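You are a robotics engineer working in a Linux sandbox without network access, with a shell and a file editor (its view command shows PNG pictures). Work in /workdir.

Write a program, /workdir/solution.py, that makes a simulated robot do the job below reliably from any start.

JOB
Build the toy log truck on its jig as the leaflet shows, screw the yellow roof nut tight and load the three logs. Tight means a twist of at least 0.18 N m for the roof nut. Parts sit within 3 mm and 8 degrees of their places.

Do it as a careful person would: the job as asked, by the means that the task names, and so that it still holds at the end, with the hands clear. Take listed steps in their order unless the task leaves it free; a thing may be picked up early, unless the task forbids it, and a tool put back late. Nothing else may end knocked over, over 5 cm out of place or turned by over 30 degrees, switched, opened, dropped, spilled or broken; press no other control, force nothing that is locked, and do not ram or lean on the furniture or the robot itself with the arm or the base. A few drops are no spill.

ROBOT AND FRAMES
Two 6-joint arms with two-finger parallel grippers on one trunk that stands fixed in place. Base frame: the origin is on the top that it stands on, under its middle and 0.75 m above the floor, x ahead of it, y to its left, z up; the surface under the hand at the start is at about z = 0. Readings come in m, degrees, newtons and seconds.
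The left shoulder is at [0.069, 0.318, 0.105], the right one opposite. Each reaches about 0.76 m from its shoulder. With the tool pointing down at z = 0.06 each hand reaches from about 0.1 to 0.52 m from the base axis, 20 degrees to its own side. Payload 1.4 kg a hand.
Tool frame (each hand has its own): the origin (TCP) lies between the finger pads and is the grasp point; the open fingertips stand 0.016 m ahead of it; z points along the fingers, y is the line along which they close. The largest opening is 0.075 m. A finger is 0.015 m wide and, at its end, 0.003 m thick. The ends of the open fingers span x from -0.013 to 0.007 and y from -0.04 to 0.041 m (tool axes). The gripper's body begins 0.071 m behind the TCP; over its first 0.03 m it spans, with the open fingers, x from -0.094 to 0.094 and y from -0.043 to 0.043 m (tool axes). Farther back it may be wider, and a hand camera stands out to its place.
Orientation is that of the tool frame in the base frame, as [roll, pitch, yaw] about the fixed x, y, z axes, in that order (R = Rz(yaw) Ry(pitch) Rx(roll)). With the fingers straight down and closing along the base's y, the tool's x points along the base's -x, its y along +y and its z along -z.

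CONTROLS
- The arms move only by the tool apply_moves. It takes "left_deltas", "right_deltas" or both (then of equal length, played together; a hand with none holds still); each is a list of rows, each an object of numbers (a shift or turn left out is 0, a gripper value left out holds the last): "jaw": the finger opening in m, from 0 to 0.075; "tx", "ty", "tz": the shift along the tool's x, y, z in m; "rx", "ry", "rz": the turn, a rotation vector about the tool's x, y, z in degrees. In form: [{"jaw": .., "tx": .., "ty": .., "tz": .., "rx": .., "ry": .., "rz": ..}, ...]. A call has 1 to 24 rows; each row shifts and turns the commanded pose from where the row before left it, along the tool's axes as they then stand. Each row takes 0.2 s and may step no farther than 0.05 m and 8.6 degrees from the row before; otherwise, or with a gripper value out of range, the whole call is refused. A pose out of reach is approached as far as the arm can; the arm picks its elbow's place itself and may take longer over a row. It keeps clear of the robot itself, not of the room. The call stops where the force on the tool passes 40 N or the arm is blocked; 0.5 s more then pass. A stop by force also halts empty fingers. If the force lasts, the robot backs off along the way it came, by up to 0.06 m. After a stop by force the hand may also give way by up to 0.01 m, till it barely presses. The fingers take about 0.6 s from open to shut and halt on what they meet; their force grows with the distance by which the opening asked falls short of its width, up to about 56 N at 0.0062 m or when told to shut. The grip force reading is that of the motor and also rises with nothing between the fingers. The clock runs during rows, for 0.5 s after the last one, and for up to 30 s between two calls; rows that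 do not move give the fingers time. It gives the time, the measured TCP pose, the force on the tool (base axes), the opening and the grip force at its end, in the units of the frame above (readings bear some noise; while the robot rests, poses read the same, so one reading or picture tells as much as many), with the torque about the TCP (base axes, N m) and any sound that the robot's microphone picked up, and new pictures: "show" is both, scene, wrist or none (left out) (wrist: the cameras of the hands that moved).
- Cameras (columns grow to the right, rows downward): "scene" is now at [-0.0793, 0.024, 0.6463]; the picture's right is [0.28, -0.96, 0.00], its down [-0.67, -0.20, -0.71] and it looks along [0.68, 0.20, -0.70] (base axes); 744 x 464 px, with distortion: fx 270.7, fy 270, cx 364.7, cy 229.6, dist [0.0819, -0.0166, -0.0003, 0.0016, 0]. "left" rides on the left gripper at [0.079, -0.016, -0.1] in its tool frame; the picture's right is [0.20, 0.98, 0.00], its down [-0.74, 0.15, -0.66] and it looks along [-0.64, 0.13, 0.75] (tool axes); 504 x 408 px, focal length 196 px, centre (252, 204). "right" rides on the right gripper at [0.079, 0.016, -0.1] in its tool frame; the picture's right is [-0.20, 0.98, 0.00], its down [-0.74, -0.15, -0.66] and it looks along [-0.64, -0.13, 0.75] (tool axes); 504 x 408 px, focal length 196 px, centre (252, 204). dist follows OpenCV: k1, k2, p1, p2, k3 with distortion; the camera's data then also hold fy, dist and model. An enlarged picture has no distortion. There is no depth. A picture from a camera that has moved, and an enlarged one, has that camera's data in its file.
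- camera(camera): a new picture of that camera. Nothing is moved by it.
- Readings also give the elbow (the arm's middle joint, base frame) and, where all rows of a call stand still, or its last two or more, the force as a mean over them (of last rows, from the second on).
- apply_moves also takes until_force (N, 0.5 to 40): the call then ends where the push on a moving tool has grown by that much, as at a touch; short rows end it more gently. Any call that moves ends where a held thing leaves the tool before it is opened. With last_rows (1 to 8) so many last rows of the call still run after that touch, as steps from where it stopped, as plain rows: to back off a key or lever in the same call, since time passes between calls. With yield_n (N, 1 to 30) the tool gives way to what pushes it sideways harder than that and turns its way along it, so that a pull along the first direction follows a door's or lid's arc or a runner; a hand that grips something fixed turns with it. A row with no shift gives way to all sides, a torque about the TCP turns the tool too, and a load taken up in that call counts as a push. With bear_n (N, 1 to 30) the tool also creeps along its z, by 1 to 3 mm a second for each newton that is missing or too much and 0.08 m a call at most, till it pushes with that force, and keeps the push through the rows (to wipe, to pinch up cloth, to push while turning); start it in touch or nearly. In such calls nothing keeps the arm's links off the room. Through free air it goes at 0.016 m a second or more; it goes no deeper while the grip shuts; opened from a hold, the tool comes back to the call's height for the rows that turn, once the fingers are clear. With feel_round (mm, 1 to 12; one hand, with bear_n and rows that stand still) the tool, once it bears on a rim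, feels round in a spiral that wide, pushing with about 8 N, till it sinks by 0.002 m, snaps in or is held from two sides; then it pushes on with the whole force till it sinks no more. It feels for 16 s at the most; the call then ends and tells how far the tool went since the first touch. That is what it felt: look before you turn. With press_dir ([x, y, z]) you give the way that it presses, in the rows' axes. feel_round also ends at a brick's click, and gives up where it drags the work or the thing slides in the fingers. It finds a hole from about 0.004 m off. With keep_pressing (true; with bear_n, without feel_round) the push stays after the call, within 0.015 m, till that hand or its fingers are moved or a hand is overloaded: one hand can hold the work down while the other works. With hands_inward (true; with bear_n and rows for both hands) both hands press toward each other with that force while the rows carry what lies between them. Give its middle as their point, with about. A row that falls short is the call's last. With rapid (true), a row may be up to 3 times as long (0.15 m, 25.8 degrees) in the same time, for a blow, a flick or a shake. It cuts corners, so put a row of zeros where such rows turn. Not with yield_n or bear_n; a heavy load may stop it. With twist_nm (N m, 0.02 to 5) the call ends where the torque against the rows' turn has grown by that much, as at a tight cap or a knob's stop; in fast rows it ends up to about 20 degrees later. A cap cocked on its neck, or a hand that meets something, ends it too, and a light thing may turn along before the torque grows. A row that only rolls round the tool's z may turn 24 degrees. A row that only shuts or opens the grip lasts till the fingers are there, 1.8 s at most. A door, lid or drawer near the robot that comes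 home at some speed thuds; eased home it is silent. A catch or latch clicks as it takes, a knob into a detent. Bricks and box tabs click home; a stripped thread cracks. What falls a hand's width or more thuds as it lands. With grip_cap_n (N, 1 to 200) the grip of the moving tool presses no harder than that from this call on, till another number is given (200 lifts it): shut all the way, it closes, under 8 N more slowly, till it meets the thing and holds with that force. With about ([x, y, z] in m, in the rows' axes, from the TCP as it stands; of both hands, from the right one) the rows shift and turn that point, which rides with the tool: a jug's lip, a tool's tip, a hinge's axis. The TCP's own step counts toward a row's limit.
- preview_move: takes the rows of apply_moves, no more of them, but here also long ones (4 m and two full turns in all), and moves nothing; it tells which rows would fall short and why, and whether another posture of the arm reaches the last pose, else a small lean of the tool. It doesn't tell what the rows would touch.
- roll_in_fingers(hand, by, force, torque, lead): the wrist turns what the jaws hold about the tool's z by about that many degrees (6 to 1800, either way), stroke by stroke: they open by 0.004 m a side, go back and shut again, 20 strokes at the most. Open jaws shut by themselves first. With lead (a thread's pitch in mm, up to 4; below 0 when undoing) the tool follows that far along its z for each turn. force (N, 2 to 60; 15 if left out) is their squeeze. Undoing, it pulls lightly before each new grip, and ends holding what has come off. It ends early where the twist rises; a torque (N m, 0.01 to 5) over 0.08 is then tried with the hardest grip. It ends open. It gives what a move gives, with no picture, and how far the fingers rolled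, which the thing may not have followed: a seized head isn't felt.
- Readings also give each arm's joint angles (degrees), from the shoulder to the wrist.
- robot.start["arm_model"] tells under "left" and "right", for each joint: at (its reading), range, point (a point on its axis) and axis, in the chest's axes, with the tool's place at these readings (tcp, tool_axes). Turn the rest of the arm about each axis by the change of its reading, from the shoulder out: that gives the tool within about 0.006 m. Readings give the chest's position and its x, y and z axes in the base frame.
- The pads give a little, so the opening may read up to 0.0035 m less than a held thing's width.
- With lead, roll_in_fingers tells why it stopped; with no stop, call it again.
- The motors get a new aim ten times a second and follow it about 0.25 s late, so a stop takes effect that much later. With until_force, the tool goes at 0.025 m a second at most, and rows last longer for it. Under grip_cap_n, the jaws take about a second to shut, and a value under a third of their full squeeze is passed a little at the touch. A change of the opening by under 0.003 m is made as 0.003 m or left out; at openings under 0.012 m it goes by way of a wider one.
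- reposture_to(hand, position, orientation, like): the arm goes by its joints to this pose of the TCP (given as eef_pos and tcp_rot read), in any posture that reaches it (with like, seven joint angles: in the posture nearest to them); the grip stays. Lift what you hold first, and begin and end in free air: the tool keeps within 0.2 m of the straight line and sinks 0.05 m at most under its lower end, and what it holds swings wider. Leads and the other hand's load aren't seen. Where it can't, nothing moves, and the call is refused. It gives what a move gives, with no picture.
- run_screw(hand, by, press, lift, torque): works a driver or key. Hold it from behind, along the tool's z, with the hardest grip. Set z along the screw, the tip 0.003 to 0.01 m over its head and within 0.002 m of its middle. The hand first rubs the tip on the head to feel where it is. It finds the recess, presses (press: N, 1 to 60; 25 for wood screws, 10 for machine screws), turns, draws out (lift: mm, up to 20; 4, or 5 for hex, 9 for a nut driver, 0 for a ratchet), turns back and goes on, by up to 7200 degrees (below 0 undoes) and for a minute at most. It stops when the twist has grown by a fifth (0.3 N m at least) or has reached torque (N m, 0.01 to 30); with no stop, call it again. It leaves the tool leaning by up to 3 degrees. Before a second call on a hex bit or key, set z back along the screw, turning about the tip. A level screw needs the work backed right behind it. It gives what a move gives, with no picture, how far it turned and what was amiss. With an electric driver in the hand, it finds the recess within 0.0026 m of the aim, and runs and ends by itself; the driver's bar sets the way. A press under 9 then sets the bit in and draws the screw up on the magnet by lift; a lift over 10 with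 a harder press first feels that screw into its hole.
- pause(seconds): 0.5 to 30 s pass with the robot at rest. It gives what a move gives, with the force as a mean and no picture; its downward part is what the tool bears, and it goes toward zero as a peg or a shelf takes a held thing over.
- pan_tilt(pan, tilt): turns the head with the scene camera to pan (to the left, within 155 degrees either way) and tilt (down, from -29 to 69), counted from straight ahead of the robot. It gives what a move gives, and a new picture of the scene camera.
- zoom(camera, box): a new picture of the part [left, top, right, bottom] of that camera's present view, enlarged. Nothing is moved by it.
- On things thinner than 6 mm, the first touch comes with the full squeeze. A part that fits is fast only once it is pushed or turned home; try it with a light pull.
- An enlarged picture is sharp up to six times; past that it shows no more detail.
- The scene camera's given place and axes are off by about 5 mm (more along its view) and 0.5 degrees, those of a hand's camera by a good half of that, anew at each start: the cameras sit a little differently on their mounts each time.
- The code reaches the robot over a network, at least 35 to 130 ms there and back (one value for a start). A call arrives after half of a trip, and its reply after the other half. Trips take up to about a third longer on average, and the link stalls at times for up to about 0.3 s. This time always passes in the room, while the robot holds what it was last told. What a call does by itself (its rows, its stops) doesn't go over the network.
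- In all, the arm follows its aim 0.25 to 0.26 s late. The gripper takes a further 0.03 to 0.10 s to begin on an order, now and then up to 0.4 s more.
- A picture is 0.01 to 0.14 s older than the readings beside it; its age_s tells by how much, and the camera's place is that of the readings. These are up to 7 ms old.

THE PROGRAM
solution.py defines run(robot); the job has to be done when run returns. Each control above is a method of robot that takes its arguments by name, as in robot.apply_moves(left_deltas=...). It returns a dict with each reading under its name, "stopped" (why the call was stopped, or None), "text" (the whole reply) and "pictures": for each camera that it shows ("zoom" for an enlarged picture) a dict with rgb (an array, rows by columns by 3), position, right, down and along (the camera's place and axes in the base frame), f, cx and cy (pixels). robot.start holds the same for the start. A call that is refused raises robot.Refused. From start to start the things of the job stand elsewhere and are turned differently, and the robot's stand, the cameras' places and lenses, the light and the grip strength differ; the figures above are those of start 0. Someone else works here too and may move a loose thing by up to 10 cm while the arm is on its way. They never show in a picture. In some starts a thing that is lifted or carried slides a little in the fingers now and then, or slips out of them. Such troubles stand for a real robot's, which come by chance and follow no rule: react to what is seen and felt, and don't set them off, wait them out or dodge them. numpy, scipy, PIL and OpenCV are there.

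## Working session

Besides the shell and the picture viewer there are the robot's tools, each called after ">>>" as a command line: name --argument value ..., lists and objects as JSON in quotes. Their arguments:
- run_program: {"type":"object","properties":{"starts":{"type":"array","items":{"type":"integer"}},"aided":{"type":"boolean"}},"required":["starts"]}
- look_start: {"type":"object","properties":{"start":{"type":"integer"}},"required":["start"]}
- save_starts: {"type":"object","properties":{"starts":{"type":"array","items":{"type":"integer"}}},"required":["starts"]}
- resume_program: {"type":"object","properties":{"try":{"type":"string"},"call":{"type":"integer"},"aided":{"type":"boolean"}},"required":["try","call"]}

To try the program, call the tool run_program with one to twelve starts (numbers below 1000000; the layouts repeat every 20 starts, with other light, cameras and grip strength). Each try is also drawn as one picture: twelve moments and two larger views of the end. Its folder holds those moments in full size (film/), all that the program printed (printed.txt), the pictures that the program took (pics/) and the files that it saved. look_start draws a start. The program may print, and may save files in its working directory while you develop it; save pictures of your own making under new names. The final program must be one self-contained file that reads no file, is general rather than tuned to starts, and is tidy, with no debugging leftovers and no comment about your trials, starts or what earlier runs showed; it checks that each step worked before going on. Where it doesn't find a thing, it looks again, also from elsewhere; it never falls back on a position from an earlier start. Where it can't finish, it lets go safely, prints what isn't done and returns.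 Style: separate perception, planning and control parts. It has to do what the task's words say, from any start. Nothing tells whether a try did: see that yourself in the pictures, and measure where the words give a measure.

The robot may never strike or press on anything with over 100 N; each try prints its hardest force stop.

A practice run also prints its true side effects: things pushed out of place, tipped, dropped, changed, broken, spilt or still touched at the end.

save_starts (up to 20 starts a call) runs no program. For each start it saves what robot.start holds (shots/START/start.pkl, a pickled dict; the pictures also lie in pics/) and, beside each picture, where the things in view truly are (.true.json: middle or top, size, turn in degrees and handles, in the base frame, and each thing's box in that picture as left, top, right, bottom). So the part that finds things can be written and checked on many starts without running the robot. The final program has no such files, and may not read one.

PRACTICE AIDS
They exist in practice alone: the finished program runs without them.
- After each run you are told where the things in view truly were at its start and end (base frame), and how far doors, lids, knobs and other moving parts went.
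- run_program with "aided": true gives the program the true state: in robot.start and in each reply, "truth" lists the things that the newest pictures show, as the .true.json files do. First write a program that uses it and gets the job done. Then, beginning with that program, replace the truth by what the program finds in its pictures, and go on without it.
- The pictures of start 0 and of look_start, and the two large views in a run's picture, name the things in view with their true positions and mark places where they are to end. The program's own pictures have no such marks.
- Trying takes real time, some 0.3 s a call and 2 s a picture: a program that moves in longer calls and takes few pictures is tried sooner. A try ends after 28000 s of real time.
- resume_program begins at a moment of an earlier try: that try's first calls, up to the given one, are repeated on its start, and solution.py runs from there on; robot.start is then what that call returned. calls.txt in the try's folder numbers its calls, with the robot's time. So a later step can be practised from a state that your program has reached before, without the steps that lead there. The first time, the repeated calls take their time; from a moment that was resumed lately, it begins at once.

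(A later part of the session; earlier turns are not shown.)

```bash
cd /workdir; cat src/i_planner.py
```

```text
# ======================================================================================================
# Planning: grasps, and ways for the hand
# ======================================================================================================

LIFT = 40 * MM
TAKING_ROOM, LEAVING_ROOM = 7.5 * MM, 3.0 * MM
GRIP_DEPTHS = {2.0: 0.0, 6.0: 0.1, 9.0: 0.3, 11.0: 0.8, 12.5: 2.0}
JOINT_MARGIN = 4 * DEG


class Mishap(Exception):
    """A step did not work out."""


@dataclass(eq=False)
class Grasp:
    """The tool's pose in the frame of the thing that it holds, and the point between the pads."""
    tool: np.ndarray
    point: np.ndarray
    width: float
    cost: float

    def opening(self, room):
        return round(float(np.clip(self.width + 2 * room, 0.014, 0.075)), 3)

    def turned(self, symmetry):
        return Grasp(symmetry @ self.tool, transform(symmetry, self.point), self.width, self.cost)

    def slid(self, thing):
        """The grasp as it is now that the held thing has slid and turned between the pads."""
        planned = inverse(self.tool)
        step = difference(thing.kind.twin(thing.pose, planned), planned) * (1, 0, 1, 0, 1, 0)
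        return Grasp(inverse(nudged(planned, step)), self.point, self.width, 0.0)


@lru_cache(maxsize=None)
def grasps_of(kind):
    grasps, angles = [], np.arange(0, 360, 10 if len(kind.symmetries) >= ROUND else 3) * DEG
    for grip, sign, (depth, cost) in itertools.product(kind.grips, (-1, 1), GRIP_DEPTHS.items()):
        closing, point = sign * grip.closing, np.multiply(grip.point, MM)
        ways = [rotation(closing * angle) @ np.roll(closing, 1) for angle in angles]
        for along in ways if grip.along is None else [grip.along]:
            axes = np.column_stack([cross(closing, along), closing, along])
            tool = frame(point + axes @ (grip.inset, 0, -depth) * MM, axes)
            grasps.append(Grasp(tool, point, grip.width * MM, grip.cost + cost))
    return grasps


@lru_cache(maxsize=None)
def fits_between_pads(kind, grasp):
    return gap(hand_shape(round(grasp.width + 1.5 * MM, 4)), grasp.tool, [(kind.shape, np.eye(4))], MM) > 0


class Station:
    """A pose at which a thing is taken or left, with the cost of each grasp there in each of the thing's symmetries.

    The costs begin as lower bounds, and take in collisions and sight only as the search comes to them.
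    """

    def __init__(self, bench, thing, grasps, pose, room=TAKING_ROOM, lift=LIFT, most_lean=75 * DEG):
        self.bench, self.thing, self.grasps, self.pose, self.room, self.lift = bench, thing, grasps, pose, room, lift
        tools = pose @ np.array(thing.kind.symmetries) @ np.array([grasp.tool for grasp in self.grasps])[:, None]
        lean = np.arccos(np.clip(-tools[..., 2, 2], -1, 1))
        possible = lean < most_lean
        tools, hand = tools[possible], hand_shape(self.grasps[0].opening(room))
        outermost = hand.points[ConvexHull(hand.points).vertices]
        floor = (tools[:, 2, :3] @ outermost.T).min(1) + tools[:, 2, 3] - bench.level(pose[:3, 3])
        joints, lifted = (bench.hand.joints_for(raised(tools, height)) for height in (0, 0.75 * lift))
        margin = np.minimum(bench.kinematics.margin(joints), bench.kinematics.margin(lifted))
        costs = ((lean[possible] / 0.6) ** 2 + (joints[:, 5] / 3) ** 2
                 + np.maximum(1.5 - margin / (10 * DEG), 0) + np.maximum(1 - floor / (3 * MM), 0))
        for failed in bench.shunned:
            apart = np.sum((tools - failed)[:, :3, 3] ** 2, 1) / 0.02 ** 2 + np.sum((tools - failed)[:, :3, :3] ** 2, (1, 2)) / 0.4
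            costs += 0.7 * np.exp(-apart)
        self.costs = np.full(lean.shape, np.inf, np.float32)
        self.costs[possible] = np.where((margin > JOINT_MARGIN) & (floor > 0), costs, np.inf)
        self.costs += np.float32([[grasp.cost / 2] for grasp in self.grasps])
        self.checked = np.zeros(lean.shape, bool)
        self.least, self.doubt = self.costs.min(1), 0.0

    def prefer_long_strokes(self):
        """For a round thing that is to be turned: a grasp costs more for each turn of it nearby that is out of reach."""
        barred = sum(np.isinf(np.roll(self.costs, steps, 1)) for steps in range(-7, 8))
        self.costs += np.where(barred > 4, np.inf, 0.25 * barred)
        self.least = self.costs.min(1)

    def best(self, index):
        return self.grasps[index].turned(self.thing.kind.symmetries[self.costs[index].argmin()])

    def confirm(self, index):
        """Whether a grasp's least cost was final. If not it is worked out, and the hope for the others sinks a little."""
        entry = index, self.costs[index].argmin()
        if self.checked[entry]:
            return True
        self.checked[entry] = True
        if fits_between_pads(self.thing.kind, self.grasps[index]):
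            self.costs[entry] += self.surroundings_cost(self.best(index)) - self.doubt
        else:
            self.costs[index] = np.inf
        if np.isfinite(self.costs[entry]):
            self.doubt += 0.015
            self.costs[~self.checked] += 0.015
        self.least = self.costs.min(1)
        return False

    def surroundings_cost(self, grasp):
        """What a grasp loses by passing close to other things, and by their hiding the thing from the hand camera."""
        bench, shape, hand = self.bench, self.thing.shape, hand_shape(grasp.opening(self.room))
        tool, bodies, room = self.pose @ grasp.tool, bench.obstacles(self.thing), 8 * MM
        for height in np.linspace(0, self.lift, 3 + int(self.lift / 0.04)):
            pose = raised(tool, height)
            room = gap(hand, pose, bodies + bench.own_limbs(pose), room)
            if room < 1.2 * MM or gap(hand, pose, [(shape, self.pose), *bench.ground()], MM) < 0:
                return np.inf
        points, eye = transform(self.pose, shape.probes[::3]), transform(tool, bench.mount[:3, 3])
        hidden = np.any([other.hides(transform(inverse(pose), points), transform(inverse(pose), eye))
                         for other, pose in bodies], 0)
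        return (1 - room / (8 * MM)) * 2 + hidden.mean() * 2


class InHand:
    """Stands for the station of a thing that is already held, by the first of the grasps."""

    def __init__(self, grasps):
        self.grasps, self.least, self.room = grasps, np.r_[0, np.full(len(grasps) - 1, np.inf)], 0.0

    def best(self, index):
        return self.grasps[index]

    def confirm(self, _):
        return True


@dataclass
class Transfer:
    """How a thing is taken, and the hand's pose where it is left: on its seat, or on the mat to be taken anew."""
    grasp: Grasp
    hand: np.ndarray
    destination: np.ndarray
    direct: bool
    room: float = 0.0

    @classmethod
    def of(cls, take, leave, index, direct):
        return cls(take.best(index), leave.pose @ leave.best(index).tool, leave.pose, direct, take.room)


def cheapest_chain(start, layers, goal):
    """The cheapest hops from start to goal through one (leave, take, cost) of each layer: (take, leave, grasp index)."""
    while True:
        holding, choices = goal.least, []
        for layer in reversed(layers):
            onward = np.array([take.least for _, take, _ in layer]) + holding
            totals = np.array([leave.least + cost for leave, _, cost in layer]) + onward.min(1)[:, None]
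            choices.insert(0, (totals.argmin(0), onward.argmin(1)))
            holding = totals.min(0)
        take, index, hops = start, (start.least + holding).argmin(), []
        if not np.isfinite(start.least[index] + holding[index]):
            return None
        for layer, (stop_for, grasp_after) in zip(layers, choices):
            hops.append((take, layer[stop_for[index]][0], index))
            take, index = layer[stop_for[index]][1], grasp_after[stop_for[index]]
        hops.append((take, goal, index))
        if all([station.confirm(index) for take, leave, index in hops for station in (take, leave)]):
            return hops


class Planner:
    def __init__(self, bench):
        self.bench, self.kinematics = bench, bench.kinematics

    def seat_station(self, thing, seat, grasps):
        station = Station(self.bench, thing, grasps, raised(self.bench.seat_pose(seat), seat.drop * MM), LEAVING_ROOM,
                          (seat.gates[0] - seat.drop + 10) * MM, (15 if seat.screwed else 75) * DEG)
        if seat.screwed:
            station.prefer_long_strokes()
        return station

    def taking_station(self, thing, grasps):
        """Where a loose thing is hemmed in, the fingers come with less room."""
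        for room in (TAKING_ROOM, LEAVING_ROOM):
            station = Station(self.bench, thing, grasps, thing.world(), room)
            if cheapest_chain(station, [], station):
                return station
        raise Mishap(f"the {thing.kind.name} cannot be gripped where it is")

    def transfer(self, thing, seat, held_by=None):
        """The next hop that brings a thing to its seat, by way of up to two stops on the mat if need be."""
        grasps = ([held_by] if held_by else []) + grasps_of(thing.kind)
        start = InHand(grasps) if held_by else self.taking_station(thing, grasps)
        goal = self.seat_station(thing, seat, grasps)
        hops = cheapest_chain(start, [], goal)
        if hops is None:
            stops = self.stops(thing, grasps)
            hops = stops and (cheapest_chain(start, [stops], goal) or cheapest_chain(start, [stops, stops], goal))
        if not hops:
            raise Mishap(f"no way is found to bring the {seat.name} from where it is to its place")
        return Transfer.of(*hops[0], direct=len(hops) == 1)

    def grip_in_place(self, thing, seat):
        """How the hand can hold a thing that is on its seat."""
        station = self.seat_station(thing, seat, grasps_of(thing.kind))
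        hops = cheapest_chain(station, [], station)
        if hops is None:
            raise Mishap(f"the {seat.name} cannot be gripped in its place")
        return Transfer.of(*hops[0], direct=True)

    def setting_down(self, thing, grasp):
        """A way to be rid of a held thing at a free spot: in a steady rest if there is one, else as it hangs."""
        stops = self.stops(thing, [grasp])
        hops = stops and cheapest_chain(InHand([grasp]), [stops], InHand([grasp]))
        if hops:
            return Transfer.of(*hops[0], direct=False)
        spot, hand, base = self.free_spot(thing), self.bench.hand.pose, self.kinematics.base
        hand = turned_about(hand, base, Z * angle_about(Z, thing.middle() - base, spot - base))
        middle = transform(hand @ thing.pose, thing.shape.middle)
        hand = shifted(hand, np.r_[spot[:2] - middle[:2], spot[2] - self.lowest(hand)])
        return Transfer(grasp, hand, hand @ thing.pose, False)

    def free_spot(self, thing):
        """The place on the mat with the most room round it, within easy reach."""
        bench = self.bench
        x, y = (np.arange(-size / 2 + 50, size / 2 - 49, 20) * MM for size in MAT_SIZE)
        spots = transform(bench.one(MAT).pose, [(*spot, MAT_TOP * MM) for spot in itertools.product(x, y)])
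        points = np.vstack([transform(pose, shape.probes[::5]) for shape, pose in bench.obstacles(thing) + bench.chocks])
        room = np.linalg.norm(spots[:, None, :2] - points[:, :2], axis=2).min(1)
        reach = np.linalg.norm((spots - self.kinematics.base)[:, :2], axis=1)
        return spots[np.argmax(np.minimum(room, thing.shape.radius + 0.09) - 0.5 * np.maximum(np.abs(reach - 0.32) - 0.04, 0))]

    def stops(self, thing, grasps):
        """(leave, take, cost) for each steady way to put a thing down at a free spot."""
        bench, shape, spot, stops = self.bench, thing.shape, self.free_spot(thing), []
        for rest in (rest for rest in thing.kind.rests if rest.period or rest.forgives):
            for yaw in np.arange(0, max(rest.period, 1), 30) * DEG:
                pose = rest.pose(0, 0, spot[2], yaw)
                pose = shifted(pose, (spot - transform(pose, shape.middle)) * (1, 1, 0))
                if gap(shape, pose, bench.obstacles(thing)) < 12 * MM:
                    continue
                take = Station(bench, thing, grasps, pose)
                stops.append((take, take, 0.0))
                for way in np.arange(0, 360, 90 if rest.period else 30) * DEG if rest.forgives else ():
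                    leaning = nudged(pose, np.r_[0, 0, 0, rotation(Z * (yaw + way)) @ X * rest.forgives * DEG])
                    leaning = raised(leaning, spot[2] - transform(leaning, shape.points)[:, 2].min())
                    stops.append((Station(bench, thing, grasps, leaning), take, 1.0))
        return stops

    def reachable(self, poses, margin=DEG):
        return self.kinematics.margin(self.bench.hand.joints_for(np.asarray(poses))) > margin

    def leaned(self, pose, pivot, margin):
        """The pose with the fingers leaning outward, about a point, as far as the joints need to keep a margin."""
        axis = cross(unit((pose[:3, 3] - self.kinematics.base) * (1, 1, 0)), Z)
        poses = np.array([turned_about(pose, pivot, axis * lean * DEG) for lean in (*range(9), *range(9, 60, 3))])
        return poses[np.argmax(self.reachable(poses, margin))]

    def lifted(self, pose, height):
        """The pose at a height, unless it is higher already."""
        pose = raised(pose, max(height - pose[2, 3], 0))
        return self.leaned(pose, pose[:3, 3], JOINT_MARGIN)

    def line(self, start, end):
        step = difference(end, start)
        count = int(np.linalg.norm(step[:3]) / 0.012 + np.linalg.norm(step[3:]) / (6 * DEG)) + 1
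        return [nudged(start, step * share) for share in np.arange(1, count + 1) / count]

    def swing(self, start, end):
        """Poses along which all joints turn evenly."""
        first, last = self.bench.hand.joints_for(start), self.bench.hand.joints_for(end)
        count = int(np.abs(last - first) @ (0.35, 0.3, 0.3, 0.1, 0.1, 0.12) / 0.014) + 1
        return [self.bench.hand.pose_at(first + (last - first) * share) for share in np.arange(1, count + 1) / count]

    def room(self, pose, limit):
        """The room round the hand and what it holds."""
        bench, held = self.bench, self.bench.held()
        bodies = bench.obstacles(held) + bench.own_limbs(pose) + bench.ground()
        limit = gap(hand_shape(round(bench.opening, 3)), pose, bodies, limit)
        return limit if held is None else gap(held.shape, pose @ held.pose, bodies, limit)

    def lowest(self, pose):
        """The height of the lowest point of the hand and what it holds."""
        held = self.bench.held()
        bodies = [(hand_shape(0.075), pose)] + ([] if held is None else [(held.shape, pose @ held.pose)])
        return min(transform(body_pose, shape.points)[:, 2].min() for shape, body_pose in bodies)

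    def stroke(self, pose, point):
        """How far the hand can turn from a pose about the upright through a point: (clockwise, anticlockwise)."""
        limits = []
        for way in (-1, 1):
            angles = way * np.arange(0, 120, 4) * DEG
            poses = np.array([turned_about(raised(pose, 2 * MM), point, Z * angle) for angle in angles])
            limits.append(angles[max(np.cumprod(self.reachable(poses, JOINT_MARGIN)).sum() - 1, 0)])
        return limits

    def way_up(self, rise):
        start = self.bench.hand.pose
        return [self.lifted(start, start[2, 3] + height) for height in np.linspace(0, rise, 5)[1:]]

    def route(self, goal):
        """Poses that lead the hand to a goal: up, across and down. It crosses above things that it may not know of."""
        start = self.bench.hand.pose
        step = difference(goal, start)
        if np.linalg.norm(step[:2]) < 10 * MM and np.linalg.norm(step[3:]) < 12 * DEG:
            return self.line(start, goal)
        unknown = 0.085 if self.bench.one(CHASSIS) else 0.15
        first_room, last_room = (self.room(pose, 0.012) - 1.5 * MM for pose in (start, goal))
        for wanted, height in itertools.product((0.018, 0.009, 0.003), np.arange(0.1, 0.32, 0.015)):
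            first, last = self.lifted(start, height), self.lifted(goal, height)
            up, down = self.line(start, first), self.line(last, goal)
            if min(self.lowest(first), self.lowest(last)) > unknown and self.reachable([first, last, *down]).all():
                across = self.swing(first, last)
                legs = (across, wanted), (up, min(first_room, wanted)), (down, min(last_room, wanted))
                if all(self.room(pose, need) >= need for poses, need in legs for pose in poses):
                    return up + across + down
        raise Mishap("the hand has no free way")
```

```bash
cd /workdir; cat src/k_job.py
```

```text
# ======================================================================================================
# Control: the job
# ======================================================================================================

KINDS = (CHASSIS, RACK, CAB, DECK, WHEELS, HOOD, ROOF, NUT, STACK, STAKE, LOG)
LOOKOUTS = ((75, 0.33), (-45, 0.38), (5, 0.34))
HOVER, ENTRY, PRESS = 3 * MM, 7 * MM, 4 * MM
SWAYS = np.array([1.5, 2.0, 2.5, 3.0]) * MM
NUDGED = spread((0.4, 0.4, 0.02), (0.02, 0.02, 0.2))
SNUG, TIGHT = 0.12, 0.4
MOST_ATTEMPTS = 12


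class Builder:
    def __init__(self, robot):
        self.bench = Bench(robot.start)
        self.belief, self.hand = self.bench.belief, self.bench.hand
        self.eyes, self.planner, self.arm = Eyes(robot, self.bench), Planner(self.bench), Arm(robot, self.bench)
        self.seated, self.askew, self.grasp, self.striving = {}, [], None, None

    # ---- Getting about and finding things ----

    def travel(self, pose):
        self.arm.follow(self.planner.route(pose))

    def back_off(self, height):
        self.arm.follow(self.planner.way_up(np.clip(0.22 - self.hand.pose[2, 3], 0, height)))

    def go_to_lookout(self, azimuth, reach, height=0.21, lean=20):
        place = self.bench.kinematics.base * (1, 1, 0) + rotation(Z * azimuth * DEG) @ (reach, 0, height)
        self.travel(frame(place, tool_axes(azimuth * DEG, lean * DEG)))

    def get_to_know_the_bench(self):
        eyes = self.eyes
        for lookout in LOOKOUTS:
            self.go_to_lookout(*lookout)
            if self.bench.one(MAT) is None:
                if not eyes.find_mat():
                    continue
                eyes.find_leaflet()
            eyes.survey(KINDS)
            eyes.take_bearings()
        if self.bench.one(CHASSIS) is None:
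            raise Mishap("the chassis is not to be seen")
        self.go_to_lookout(0, 0.25, 0.185, 10)
        eyes.take_bearings()
        for opening in (0.025, 0.075):
            self.arm.jaw(opening)
            eyes.calibrate_mount()

    def keep_track(self):
        """Looks for all that is missing or has ceased to show in its place; what is nowhere else may just be hidden."""
        bench = self.bench
        doubtful = [thing for kind in KINDS[1:] for thing in bench.loose(kind) if thing.missed]
        for thing in doubtful:
            bench.forget(thing)
        if any(bench.lacks(kind) for kind in KINDS):
            self.eyes.survey(KINDS)
        for thing in doubtful:
            if bench.lacks(thing.kind) and self.eyes.is_free(thing.kind, thing.world()):
                bench.things.append(thing)

    def pick_out(self, seat):
        """The loose part at a seat, else the nearest, that a close look through the scene camera does not belie."""
        def rank(thing):
            return not self.is_near(thing, seat, 30 * MM), np.linalg.norm(thing.middle() - self.bench.kinematics.base)

        for _ in range(seat.kind.count + 2):
            thing = min(self.bench.loose(seat.kind), default=None, key=rank)
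            if thing is None or self.eyes.examine("scene", thing):
                break
        return thing if thing in self.bench.things else None

    def find(self, seat):
        """A loose part for a seat; it is searched for if none is known."""
        self.keep_track()
        for lookout in LOOKOUTS:
            if thing := self.pick_out(seat):
                return thing
            self.go_to_lookout(*lookout)
            self.eyes.survey([seat.kind])
            if not self.bench.loose(seat.kind) and (view := self.eyes.take_bearings()):
                self.eyes.adopt([view], seat.kind, 0.5, any_way=True)
        if thing := self.pick_out(seat):
            return thing
        raise Mishap(f"no loose {seat.kind.name} is to be seen")

    def look_down_on(self, point):
        x, y, _ = point - self.bench.kinematics.base
        self.go_to_lookout(np.arctan2(y, x) / DEG, np.clip(np.hypot(x, y) - 0.03, 0.22, 0.42))
        self.eyes.take_bearings()

    # ---- Taking ----

    def watch_loose(self, thing, points=None):
        """Measures a loose thing from close by, and forgets it if it is gone."""
        self.eyes.watch(thing, [self.eyes.picture("left", points)])
        if thing.missed:
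            self.bench.forget(thing)
            raise Mishap(f"the {thing.kind.name} is no longer where it was")

    def take(self, thing, transfer):
        arm, hand, grasp = self.arm, self.hand, transfer.grasp
        planned, tool = thing.world(), thing.world() @ grasp.tool

        def above(height):
            return self.within_reach(raised(thing.kind.twin(thing.world(), planned) @ grasp.tool, height))

        self.striving = tool
        arm.jaw(grasp.opening(transfer.room))
        self.travel(above(LIFT))
        self.eyes.watch(thing, [self.eyes.picture("left")])
        found = self.eyes.examine("left", thing)
        length, angle = distance(above(0), tool)
        if not found or length > 10 * MM or angle > 10 * DEG:
            raise Mishap(f"the {thing.kind.name} lies otherwise than it seemed")
        arm.settle(above(LIFT), 2 * MM)
        for height, points in ((11 * MM, None), (0, thing.surroundings())):
            if arm.lower(above(height), 15 * MM, 5 * MM) > 5 * MM:
                raise Mishap(f"the fingers met something on their way to the {thing.kind.name}")
            self.watch_loose(thing, points)
        arm.settle(above(0), MM, 2)
        held = inverse(hand.pose) @ thing.kind.twin(thing.world(), planned)
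        self.grip(thing, grasp)
        point = transform(held, grasp.point)
        square_up = rotation_between(held[:3, :3] @ grasp.tool[:3, 1], Y)
        held = frame(point * (1, 0, 1), square_up) @ frame(-point) @ held
        if thing.kind in (WHEELS, LOG):
            self.bench.chocks.append((thing.shape, thing.world()))
        self.bench.put_in_hand(thing, held, spread((0.6, 0.3, 0.6), (0.6, 1.2, 0.6)))
        self.grasp = grasp
        arm.follow([self.within_reach(raised(hand.pose, height)) for height in (LIFT / 2, LIFT)])
        self.watch_held(thing)
        self.check_hold(thing)

    def within_reach(self, pose, pivot=None):
        return self.planner.leaned(pose, pose[:3, 3] if pivot is None else pivot, 2 * DEG)

    def grips(self, grasp):
        return -4.5 * MM < self.bench.opening - grasp.width < 2.5 * MM

    def grip(self, thing, grasp):
        self.arm.jaw(0)
        if not self.grips(grasp):
            raise Mishap(f"the fingers did not close on the {thing.kind.name}")

    def watch_held(self, thing, seat=None, height=0.0):
        """Measures the held thing, and if it is at some height above a seat, also the part that it goes onto."""
        if not self.grips(self.grasp):
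            raise Mishap(f"the {thing.kind.name} slipped")
        views, others = [self.eyes.picture("left")], ()
        if seat is not None:
            spot, others = self.bench.seat_pose(seat)[:3, 3] + Z * (height + 8 * MM), [self.bench.one(seat.base)]
            views += [self.eyes.picture("left", corners(spot, 0.022)), self.eyes.picture("scene", corners(spot, 0.05))]
        fits = [fit for fit in self.eyes.watch(thing, views, *others) if fit.count > 30]
        thing.missed = bool(fits) and max(fit.support for fit in fits) < 0.3
        if thing.missed:
            raise Mishap(f"the {thing.kind.name} is no longer between the fingers as it was")

    def check_hold(self, thing):
        """Has the way planned anew if the thing no longer lies between the pads as was planned."""
        length, angle = distance(self.grasp.slid(thing).tool, self.grasp.tool)
        if length > 5 * MM or angle > 7 * DEG:
            self.grasp = self.grasp.slid(thing)
            raise Mishap(f"the {thing.kind.name} slid in the fingers")

    # ---- Leaving ----

    def hand_over(self, thing, seat, transfer, height):
        """The hand pose that has the held thing at a height above its seat."""
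        goal = raised(thing.kind.twin(self.bench.seat_pose(seat), transfer.hand @ thing.pose), height)
        return self.within_reach(goal @ inverse(thing.pose), goal[:3, 3])

    def off_seat(self, thing, seat, point=None):
        """The step from a seat to where a thing is, in the axes of the seat's base, about its middle or another point."""
        local = frame(thing.shape.middle if point is None else point)
        step = difference(thing.world() @ local, thing.kind.twin(self.bench.seat_pose(seat), thing.world()) @ local)
        return (step.reshape(2, 3) @ self.bench.one(seat.base).world()[:3, :3]).ravel()

    def is_near(self, thing, seat, radius):
        return np.linalg.norm(self.off_seat(thing, seat)[:3]) < radius

    def height_over(self, thing, seat):
        return self.off_seat(thing, seat, np.multiply(seat.lead, MM))[2]

    def watch_seat(self, thing, seat, height):
        self.belief.loosen(self.bench.one(CHASSIS), NUDGED)
        self.belief.shake(self.hand, 0.12 * DEG)
        self.watch_held(thing, seat, height)

    def line_up(self, thing, seat, transfer, height):
        for _ in range(4):
            self.check_hold(thing)
            self.arm.settle(self.hand_over(thing, seat, transfer, height), tries=2)
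            self.watch_seat(thing, seat, height)
            miss = difference(self.hand_over(thing, seat, transfer, height), self.hand.pose)
            if np.linalg.norm(miss[:2]) < MM and np.linalg.norm(miss[3:]) < DEG:
                break

    def pass_gate(self, thing, seat, transfer, gate):
        """Lines the thing up just above a height where it must enter, and eases it in; a miss is allowed for next time."""
        allowance = np.zeros(3)
        for attempt, sway in enumerate(SWAYS):
            self.line_up(thing, seat, transfer, gate + HOVER)
            goal = self.hand_over(thing, seat, transfer, gate - ENTRY - attempt * 1.5 * MM)
            self.arm.wiggle(shifted(goal, allowance), sway)
            self.watch_seat(thing, seat, gate - ENTRY)
            if self.height_over(thing, seat) < gate - 4.2 * MM:
                return
            miss = difference(self.hand.pose, self.hand_over(thing, seat, transfer, gate))[:3] * (1, 1, 0)
            allowance = np.clip(allowance - miss / 2, -2 * MM, 2 * MM)
            self.arm.follow([raised(self.hand.pose, gate + HOVER - self.off_seat(thing, seat)[2])])
        raise Mishap(f"the {seat.name} does not go in")

    def slide_down(self, thing, seat, transfer, height, tolerance):
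        """Lowers a thing that has entered, looking now and then; where it is held up it is wiggled.

        The last few millimetres are left to its weight if they do not come with one wiggle.
        """
        sways, sway = iter(SWAYS), 0
        while (remaining := self.height_over(thing, seat) - height) > tolerance:
            stage = height + max(remaining - 25 * MM, 0)
            goal = self.hand_over(thing, seat, transfer, stage or -PRESS)
            if sway:
                self.check_hold(thing)
                self.arm.wiggle(goal, sway)
                tolerance = max(tolerance, 3.5 * MM)
            else:
                self.arm.lower(goal, 13 * MM, 2 * PRESS)
            self.watch_seat(thing, seat, stage)
            held_up = self.height_over(thing, seat) - stage > tolerance
            sway = next(sways, None) if held_up else 0
            if sway is None:
                raise Mishap(f"the {seat.name} sticks on its way down")

    def part_with(self, thing, parent):
        """From now on the held thing is taken to rest on another, or on the bench if that is None."""
        pose = thing.world() if parent is None else inverse(parent.world()) @ thing.world()
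        self.belief.reset(thing, pose, parent, spread(1, 1))
        self.grasp = None

    def open_fingers(self, room=LEAVING_ROOM):
        self.arm.jaw(round(min(self.bench.opening + MM + 2 * room, 0.075), 3))

    def let_go(self):
        self.arm.ease(self.hand.pose)
        self.open_fingers()
        self.back_off(35 * MM)

    def put_on_seat(self, thing, seat, transfer):
        gates = [gate * MM for gate in seat.gates]
        self.travel(self.hand_over(thing, seat, transfer, gates[0] + 10 * MM))
        self.watch_seat(thing, seat, gates[0] + 10 * MM)
        if seat.screwed:
            return self.start_thread(thing, seat, transfer, gates[0])
        for gate in gates:
            if gate < gates[0]:
                self.slide_down(thing, seat, transfer, gate + HOVER + 2 * MM, 4 * MM)
            self.pass_gate(thing, seat, transfer, gate)
        if seat.drop:
            self.slide_down(thing, seat, transfer, seat.drop * MM + HOVER, 2.5 * MM)
            self.line_up(thing, seat, transfer, seat.drop * MM)
        else:
            self.slide_down(thing, seat, transfer, 0.0, 1.3 * MM)
        self.part_with(thing, self.bench.one(CHASSIS))
        self.let_go()

    def put_on_mat(self, thing, transfer):
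        def above(height):
            goal = raised(thing.kind.twin(transfer.destination, transfer.hand @ thing.pose), height)
            return self.within_reach(goal @ inverse(thing.pose))

        self.travel(above(LIFT))
        for height, stride, give in ((10 * MM, 10 * MM, 4 * MM), (-1.5 * MM, 3 * MM, 2 * MM)):
            self.eyes.watch(thing, [self.eyes.picture("left")])
            self.arm.lower(above(height), stride, give)
        self.part_with(thing, None)
        self.let_go()
        self.bench.forget(thing)

    def sits(self, thing, seat, rise=0.0):
        """Whether a thing that was let go is on its seat, or up to `rise` above it; if not it counts as loose."""
        chassis = self.bench.one(CHASSIS)
        nominal = inverse(chassis.world()) @ thing.kind.twin(self.bench.seat_pose(seat), thing.world())
        self.belief.loosen(chassis, NUDGED)
        self.belief.reset(thing, raised(nominal, rise / 2), chassis, spread((1.2, 1.2, 1.2 + rise / 3 / MM), 1.2))
        views = (("left", None), ("left", thing.surroundings()), ("scene", thing.surroundings()))
        support = max(self.eyes.look(camera, points, [thing])[thing].support for camera, points in views)
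        miss = self.off_seat(thing, seat)
        height = np.clip(miss[2], 0, rise)
        if support < CONFIRMED or np.linalg.norm(miss[:3] - Z * height) > 2.8 * MM or np.linalg.norm(miss[3:]) > 6 * DEG:
            self.belief.reset(thing, thing.world(), None, spread(2, 2))
            thing.missed = support < CONFIRMED
            return False
        level = raised(nudged(nominal, difference(thing.pose, nominal) * (1, 1, 0, 0, 0, 1)), height)
        self.belief.reset(thing, level, chassis, spread((0.4, 0.4, 0.2), (0.2, 0.2, 0.4)))
        return True

    # ---- The nut ----

    def start_thread(self, nut, seat, transfer, gate):
        """Sets the nut on the post's tip and screws it on from there."""
        self.line_up(nut, seat, transfer, gate + HOVER)
        self.arm.lower(self.hand_over(nut, seat, transfer, gate - PRESS), 3 * MM, PRESS)
        self.watch_seat(nut, seat, gate)
        height = self.height_over(nut, seat)
        if height > gate + 1.5 * MM or np.linalg.norm(self.off_seat(nut, seat)[:2]) > 4 * MM:
            raise Mishap(f"the {seat.name} is not on the post")
        self.part_with(nut, self.bench.one(CHASSIS))
        self.belief.reset(nut, raised(seat.pose, height), nut.parent, spread((0.2, 0.2, 0.6), 0.2))
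        self.screw_down(nut, seat, transfer)

    def return_to_nut(self, nut, seat):
        """Takes hold of a nut that is already on the thread, and screws it on from there."""
        grip = self.planner.grip_in_place(nut, seat)
        self.arm.jaw(grip.grasp.opening(4.5 * MM))
        self.travel(self.within_reach(raised(self.hand_at_nut(nut, grip), 25 * MM)))
        self.watch_nut(nut)
        self.arm.lower(self.hand_at_nut(nut, grip), 15 * MM, 5 * MM)
        self.arm.settle(self.hand_at_nut(nut, grip))
        self.grip(nut, grip.grasp)
        self.screw_down(nut, seat, grip)

    def hand_at_nut(self, nut, grip, angle=0.0):
        return turned_about(shifted(grip.hand, nut.world()[:3, 3] - grip.destination[:3, 3]), nut.middle(), Z * angle)

    def watch_nut(self, nut):
        self.belief.loosen(self.bench.one(CHASSIS), NUDGED)
        self.belief.loosen(nut, spread((0, 0, 0.5), 0))
        self.belief.shake(self.hand, 0.12 * DEG)
        for camera in ("left", "scene"):
            self.eyes.look(camera, corners(nut.middle(), 0.045), [nut], 3)

    def turn_round_nut(self, nut, grip, goal, stride, sink=0.0, **options):
        """Turns the hand about the post to an angle: the angle that it gets to."""
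        def angle():
            return difference(self.hand.pose, self.hand_at_nut(nut, grip))[5]

        angles = np.linspace(angle(), goal, int(abs(goal - angle()) / stride) + 2)[1:]
        self.arm.follow([raised(self.hand_at_nut(nut, grip, angle), -sink) for angle in angles], smooth=False, **options)
        return angle()

    def screw_down(self, nut, seat, grip):
        """Turns the gripped nut stroke by stroke till it is snug on the roof, and then tightens it."""
        arm, snug, lobe = self.arm, False, 2 * np.pi / NUT_LOBES
        for _ in range(24):
            last, first = self.planner.stroke(self.hand_at_nut(nut, grip), nut.middle())
            if snug:
                while arm.twist() < TIGHT and angle > last + 4 * DEG:
                    self.turn_round_nut(nut, grip, angle := angle - 4 * DEG, np.inf, free=False)
                if arm.twist() >= TIGHT:
                    return self.let_go()
            else:
                stride = (8 if self.height_over(nut, seat) > 2.5 * MM else 4) * DEG
                angle = self.turn_round_nut(nut, grip, last, stride, MM, free=False, twist_nm=SNUG)
                stopped = arm.reply["stopped"]
                self.watch_nut(nut)
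                snug = stopped and self.height_over(nut, seat) < 1.5 * MM
            arm.jaw(grip.grasp.opening(4.5 * MM))
            angle += (first - angle) // lobe * lobe
            self.turn_round_nut(nut, grip, angle, 8 * DEG)
            self.watch_nut(nut)
            arm.settle(self.hand_at_nut(nut, grip, angle), MM, 2)
            self.grip(nut, grip.grasp)
        raise Mishap(f"the {seat.name} does not get tight")

    # ---- The steps ----

    def plan(self, thing, seat):
        """The next hop of a part. If there is none the part may have been seen wrongly, and is looked at from above."""
        try:
            return self.planner.transfer(thing, seat, self.grasp)
        except Mishap:
            if self.grasp is None:
                self.look_down_on(thing.middle())
                self.eyes.examine("left", thing)
            raise

    def install(self, seat):
        """Brings a part to its seat, or one hop nearer."""
        thing = self.bench.one(seat.kind)
        if seat.screwed and thing and thing.parent is self.bench.one(CHASSIS):
            self.return_to_nut(thing, seat)
        else:
            thing = self.bench.held() or self.find(seat)
            if thing.parent is None and self.is_near(thing, seat, 12 * MM) and self.claim(thing, seat):
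                return
            transfer = self.plan(thing, seat)
            if self.grasp is None:
                self.take(thing, transfer)
            self.striving = transfer.hand
            if not transfer.direct:
                return self.put_on_mat(thing, transfer)
            self.put_on_seat(thing, seat, transfer)
        if not self.sits(thing, seat):
            raise Mishap(f"the {seat.name} does not sit in its place")
        self.seated[seat] = thing

    def claim(self, thing, seat):
        """Whether a part that was not put down as planned is on its seat anyway; a nut may be anywhere on its thread."""
        sits = self.sits(thing, seat, seat.screwed * (seat.gates[0] + 1) * MM)
        if sits and not seat.screwed:
            self.seated[seat] = thing
        return sits

    def recover(self, seat, keep_hold):
        """Gets the hand out into free air after a mishap; a part that it still holds is kept or set down on the mat."""
        thing, clear = self.bench.held(), (seat.gates[0] + 10) * MM
        if thing is None:
            self.open_fingers()
            return self.back_off(LIFT)
        at_seat = np.linalg.norm(self.off_seat(thing, seat)[:2]) < 15 * MM and self.height_over(thing, seat) < clear + 5 * MM
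        self.arm.jaw(0)
        if self.bench.opening < 3 * MM:
            self.part_with(thing, None)
            self.back_off(LIFT)
            return self.claim(thing, seat) if at_seat else self.bench.forget(thing)
        if at_seat:
            self.travel(self.hand_over(thing, seat, Transfer(self.grasp, self.hand.pose, None, True), clear))
        if thing.missed or not (keep_hold and self.grips(self.grasp)):
            self.put_on_mat(thing, self.planner.setting_down(thing, self.grasp))

    def complete(self, seat):
        """Tries a step till it has worked or has been tried too often, shunning the hand poses at which it failed."""
        self.bench.shunned.clear()
        for attempt in range(1, MOST_ATTEMPTS + 1):
            try:
                self.striving = self.hand.pose
                self.install(seat)
            except Mishap as mishap:
                print(f"{seat.name}: {mishap}")
                self.bench.shunned.append(self.striving)
                try:
                    self.recover(seat, keep_hold=attempt % 3 and attempt < MOST_ATTEMPTS)
                except Mishap as second:
                    print(f"{seat.name}: {second}")
            if seat in self.seated:
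                return
        self.make_do(seat)

    def make_do(self, seat):
        """A log that lies a little askew and cannot be taken up again does not hold up the rest."""
        near = [thing for thing in self.bench.loose(seat.kind) if self.is_near(thing, seat, 12 * MM)]
        if not (seat.drop and near):
            raise Mishap(f"the {seat.name} could not be put in its place")
        self.part_with(near[0], self.bench.one(CHASSIS))
        self.seated[seat] = near[0]
        self.askew.append(seat)

    def inspect(self):
        """Looks the truck over from above and from the side; a part that shows in neither no longer counts as seated."""
        chassis, parts = self.bench.one(CHASSIS), self.seated.values()
        self.look_down_on(chassis.middle())
        for thing in parts:
            self.belief.loosen(thing, spread(1.5, 1.5))
        views = [self.eyes.look("left", chassis.surroundings(), parts)]
        self.go_to_lookout(*LOOKOUTS[0])
        views.append(self.eyes.look("scene", chassis.surroundings(), parts))
        for seat, thing in list(self.seated.items()):
            supports = [fits[thing].support for fits in views if fits[thing].count > 25]
            if supports and max(supports) < 0.2:
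                self.bench.forget(self.seated.pop(seat))

    def build(self, steps):
        self.get_to_know_the_bench()
        for _ in range(2):
            for seat in steps:
                if seat not in self.seated:
                    self.complete(seat)
            self.inspect()
            if len(self.seated) == len(steps):
                return

    def withdraw(self):
        """Sets down whatever is still held, and lifts the hand clear."""
        thing = self.bench.held()
        if thing is not None:
            self.put_on_mat(thing, self.planner.setting_down(thing, self.grasp))
        self.back_off(LIFT)


def run(robot):
    builder, steps = Builder(robot), leaflet_steps()
    for action in (lambda: builder.build(steps), builder.withdraw):
        try:
            action()
        except (Mishap, robot.Refused) as trouble:
            print(f"Stopped: {trouble}")
    undone = [seat.name for seat in steps if seat not in builder.seated or seat in builder.askew]
    print(f"Not done: {', '.join(undone)}." if undone else "The truck is built, its roof nut is tight and the logs are loaded.")
```

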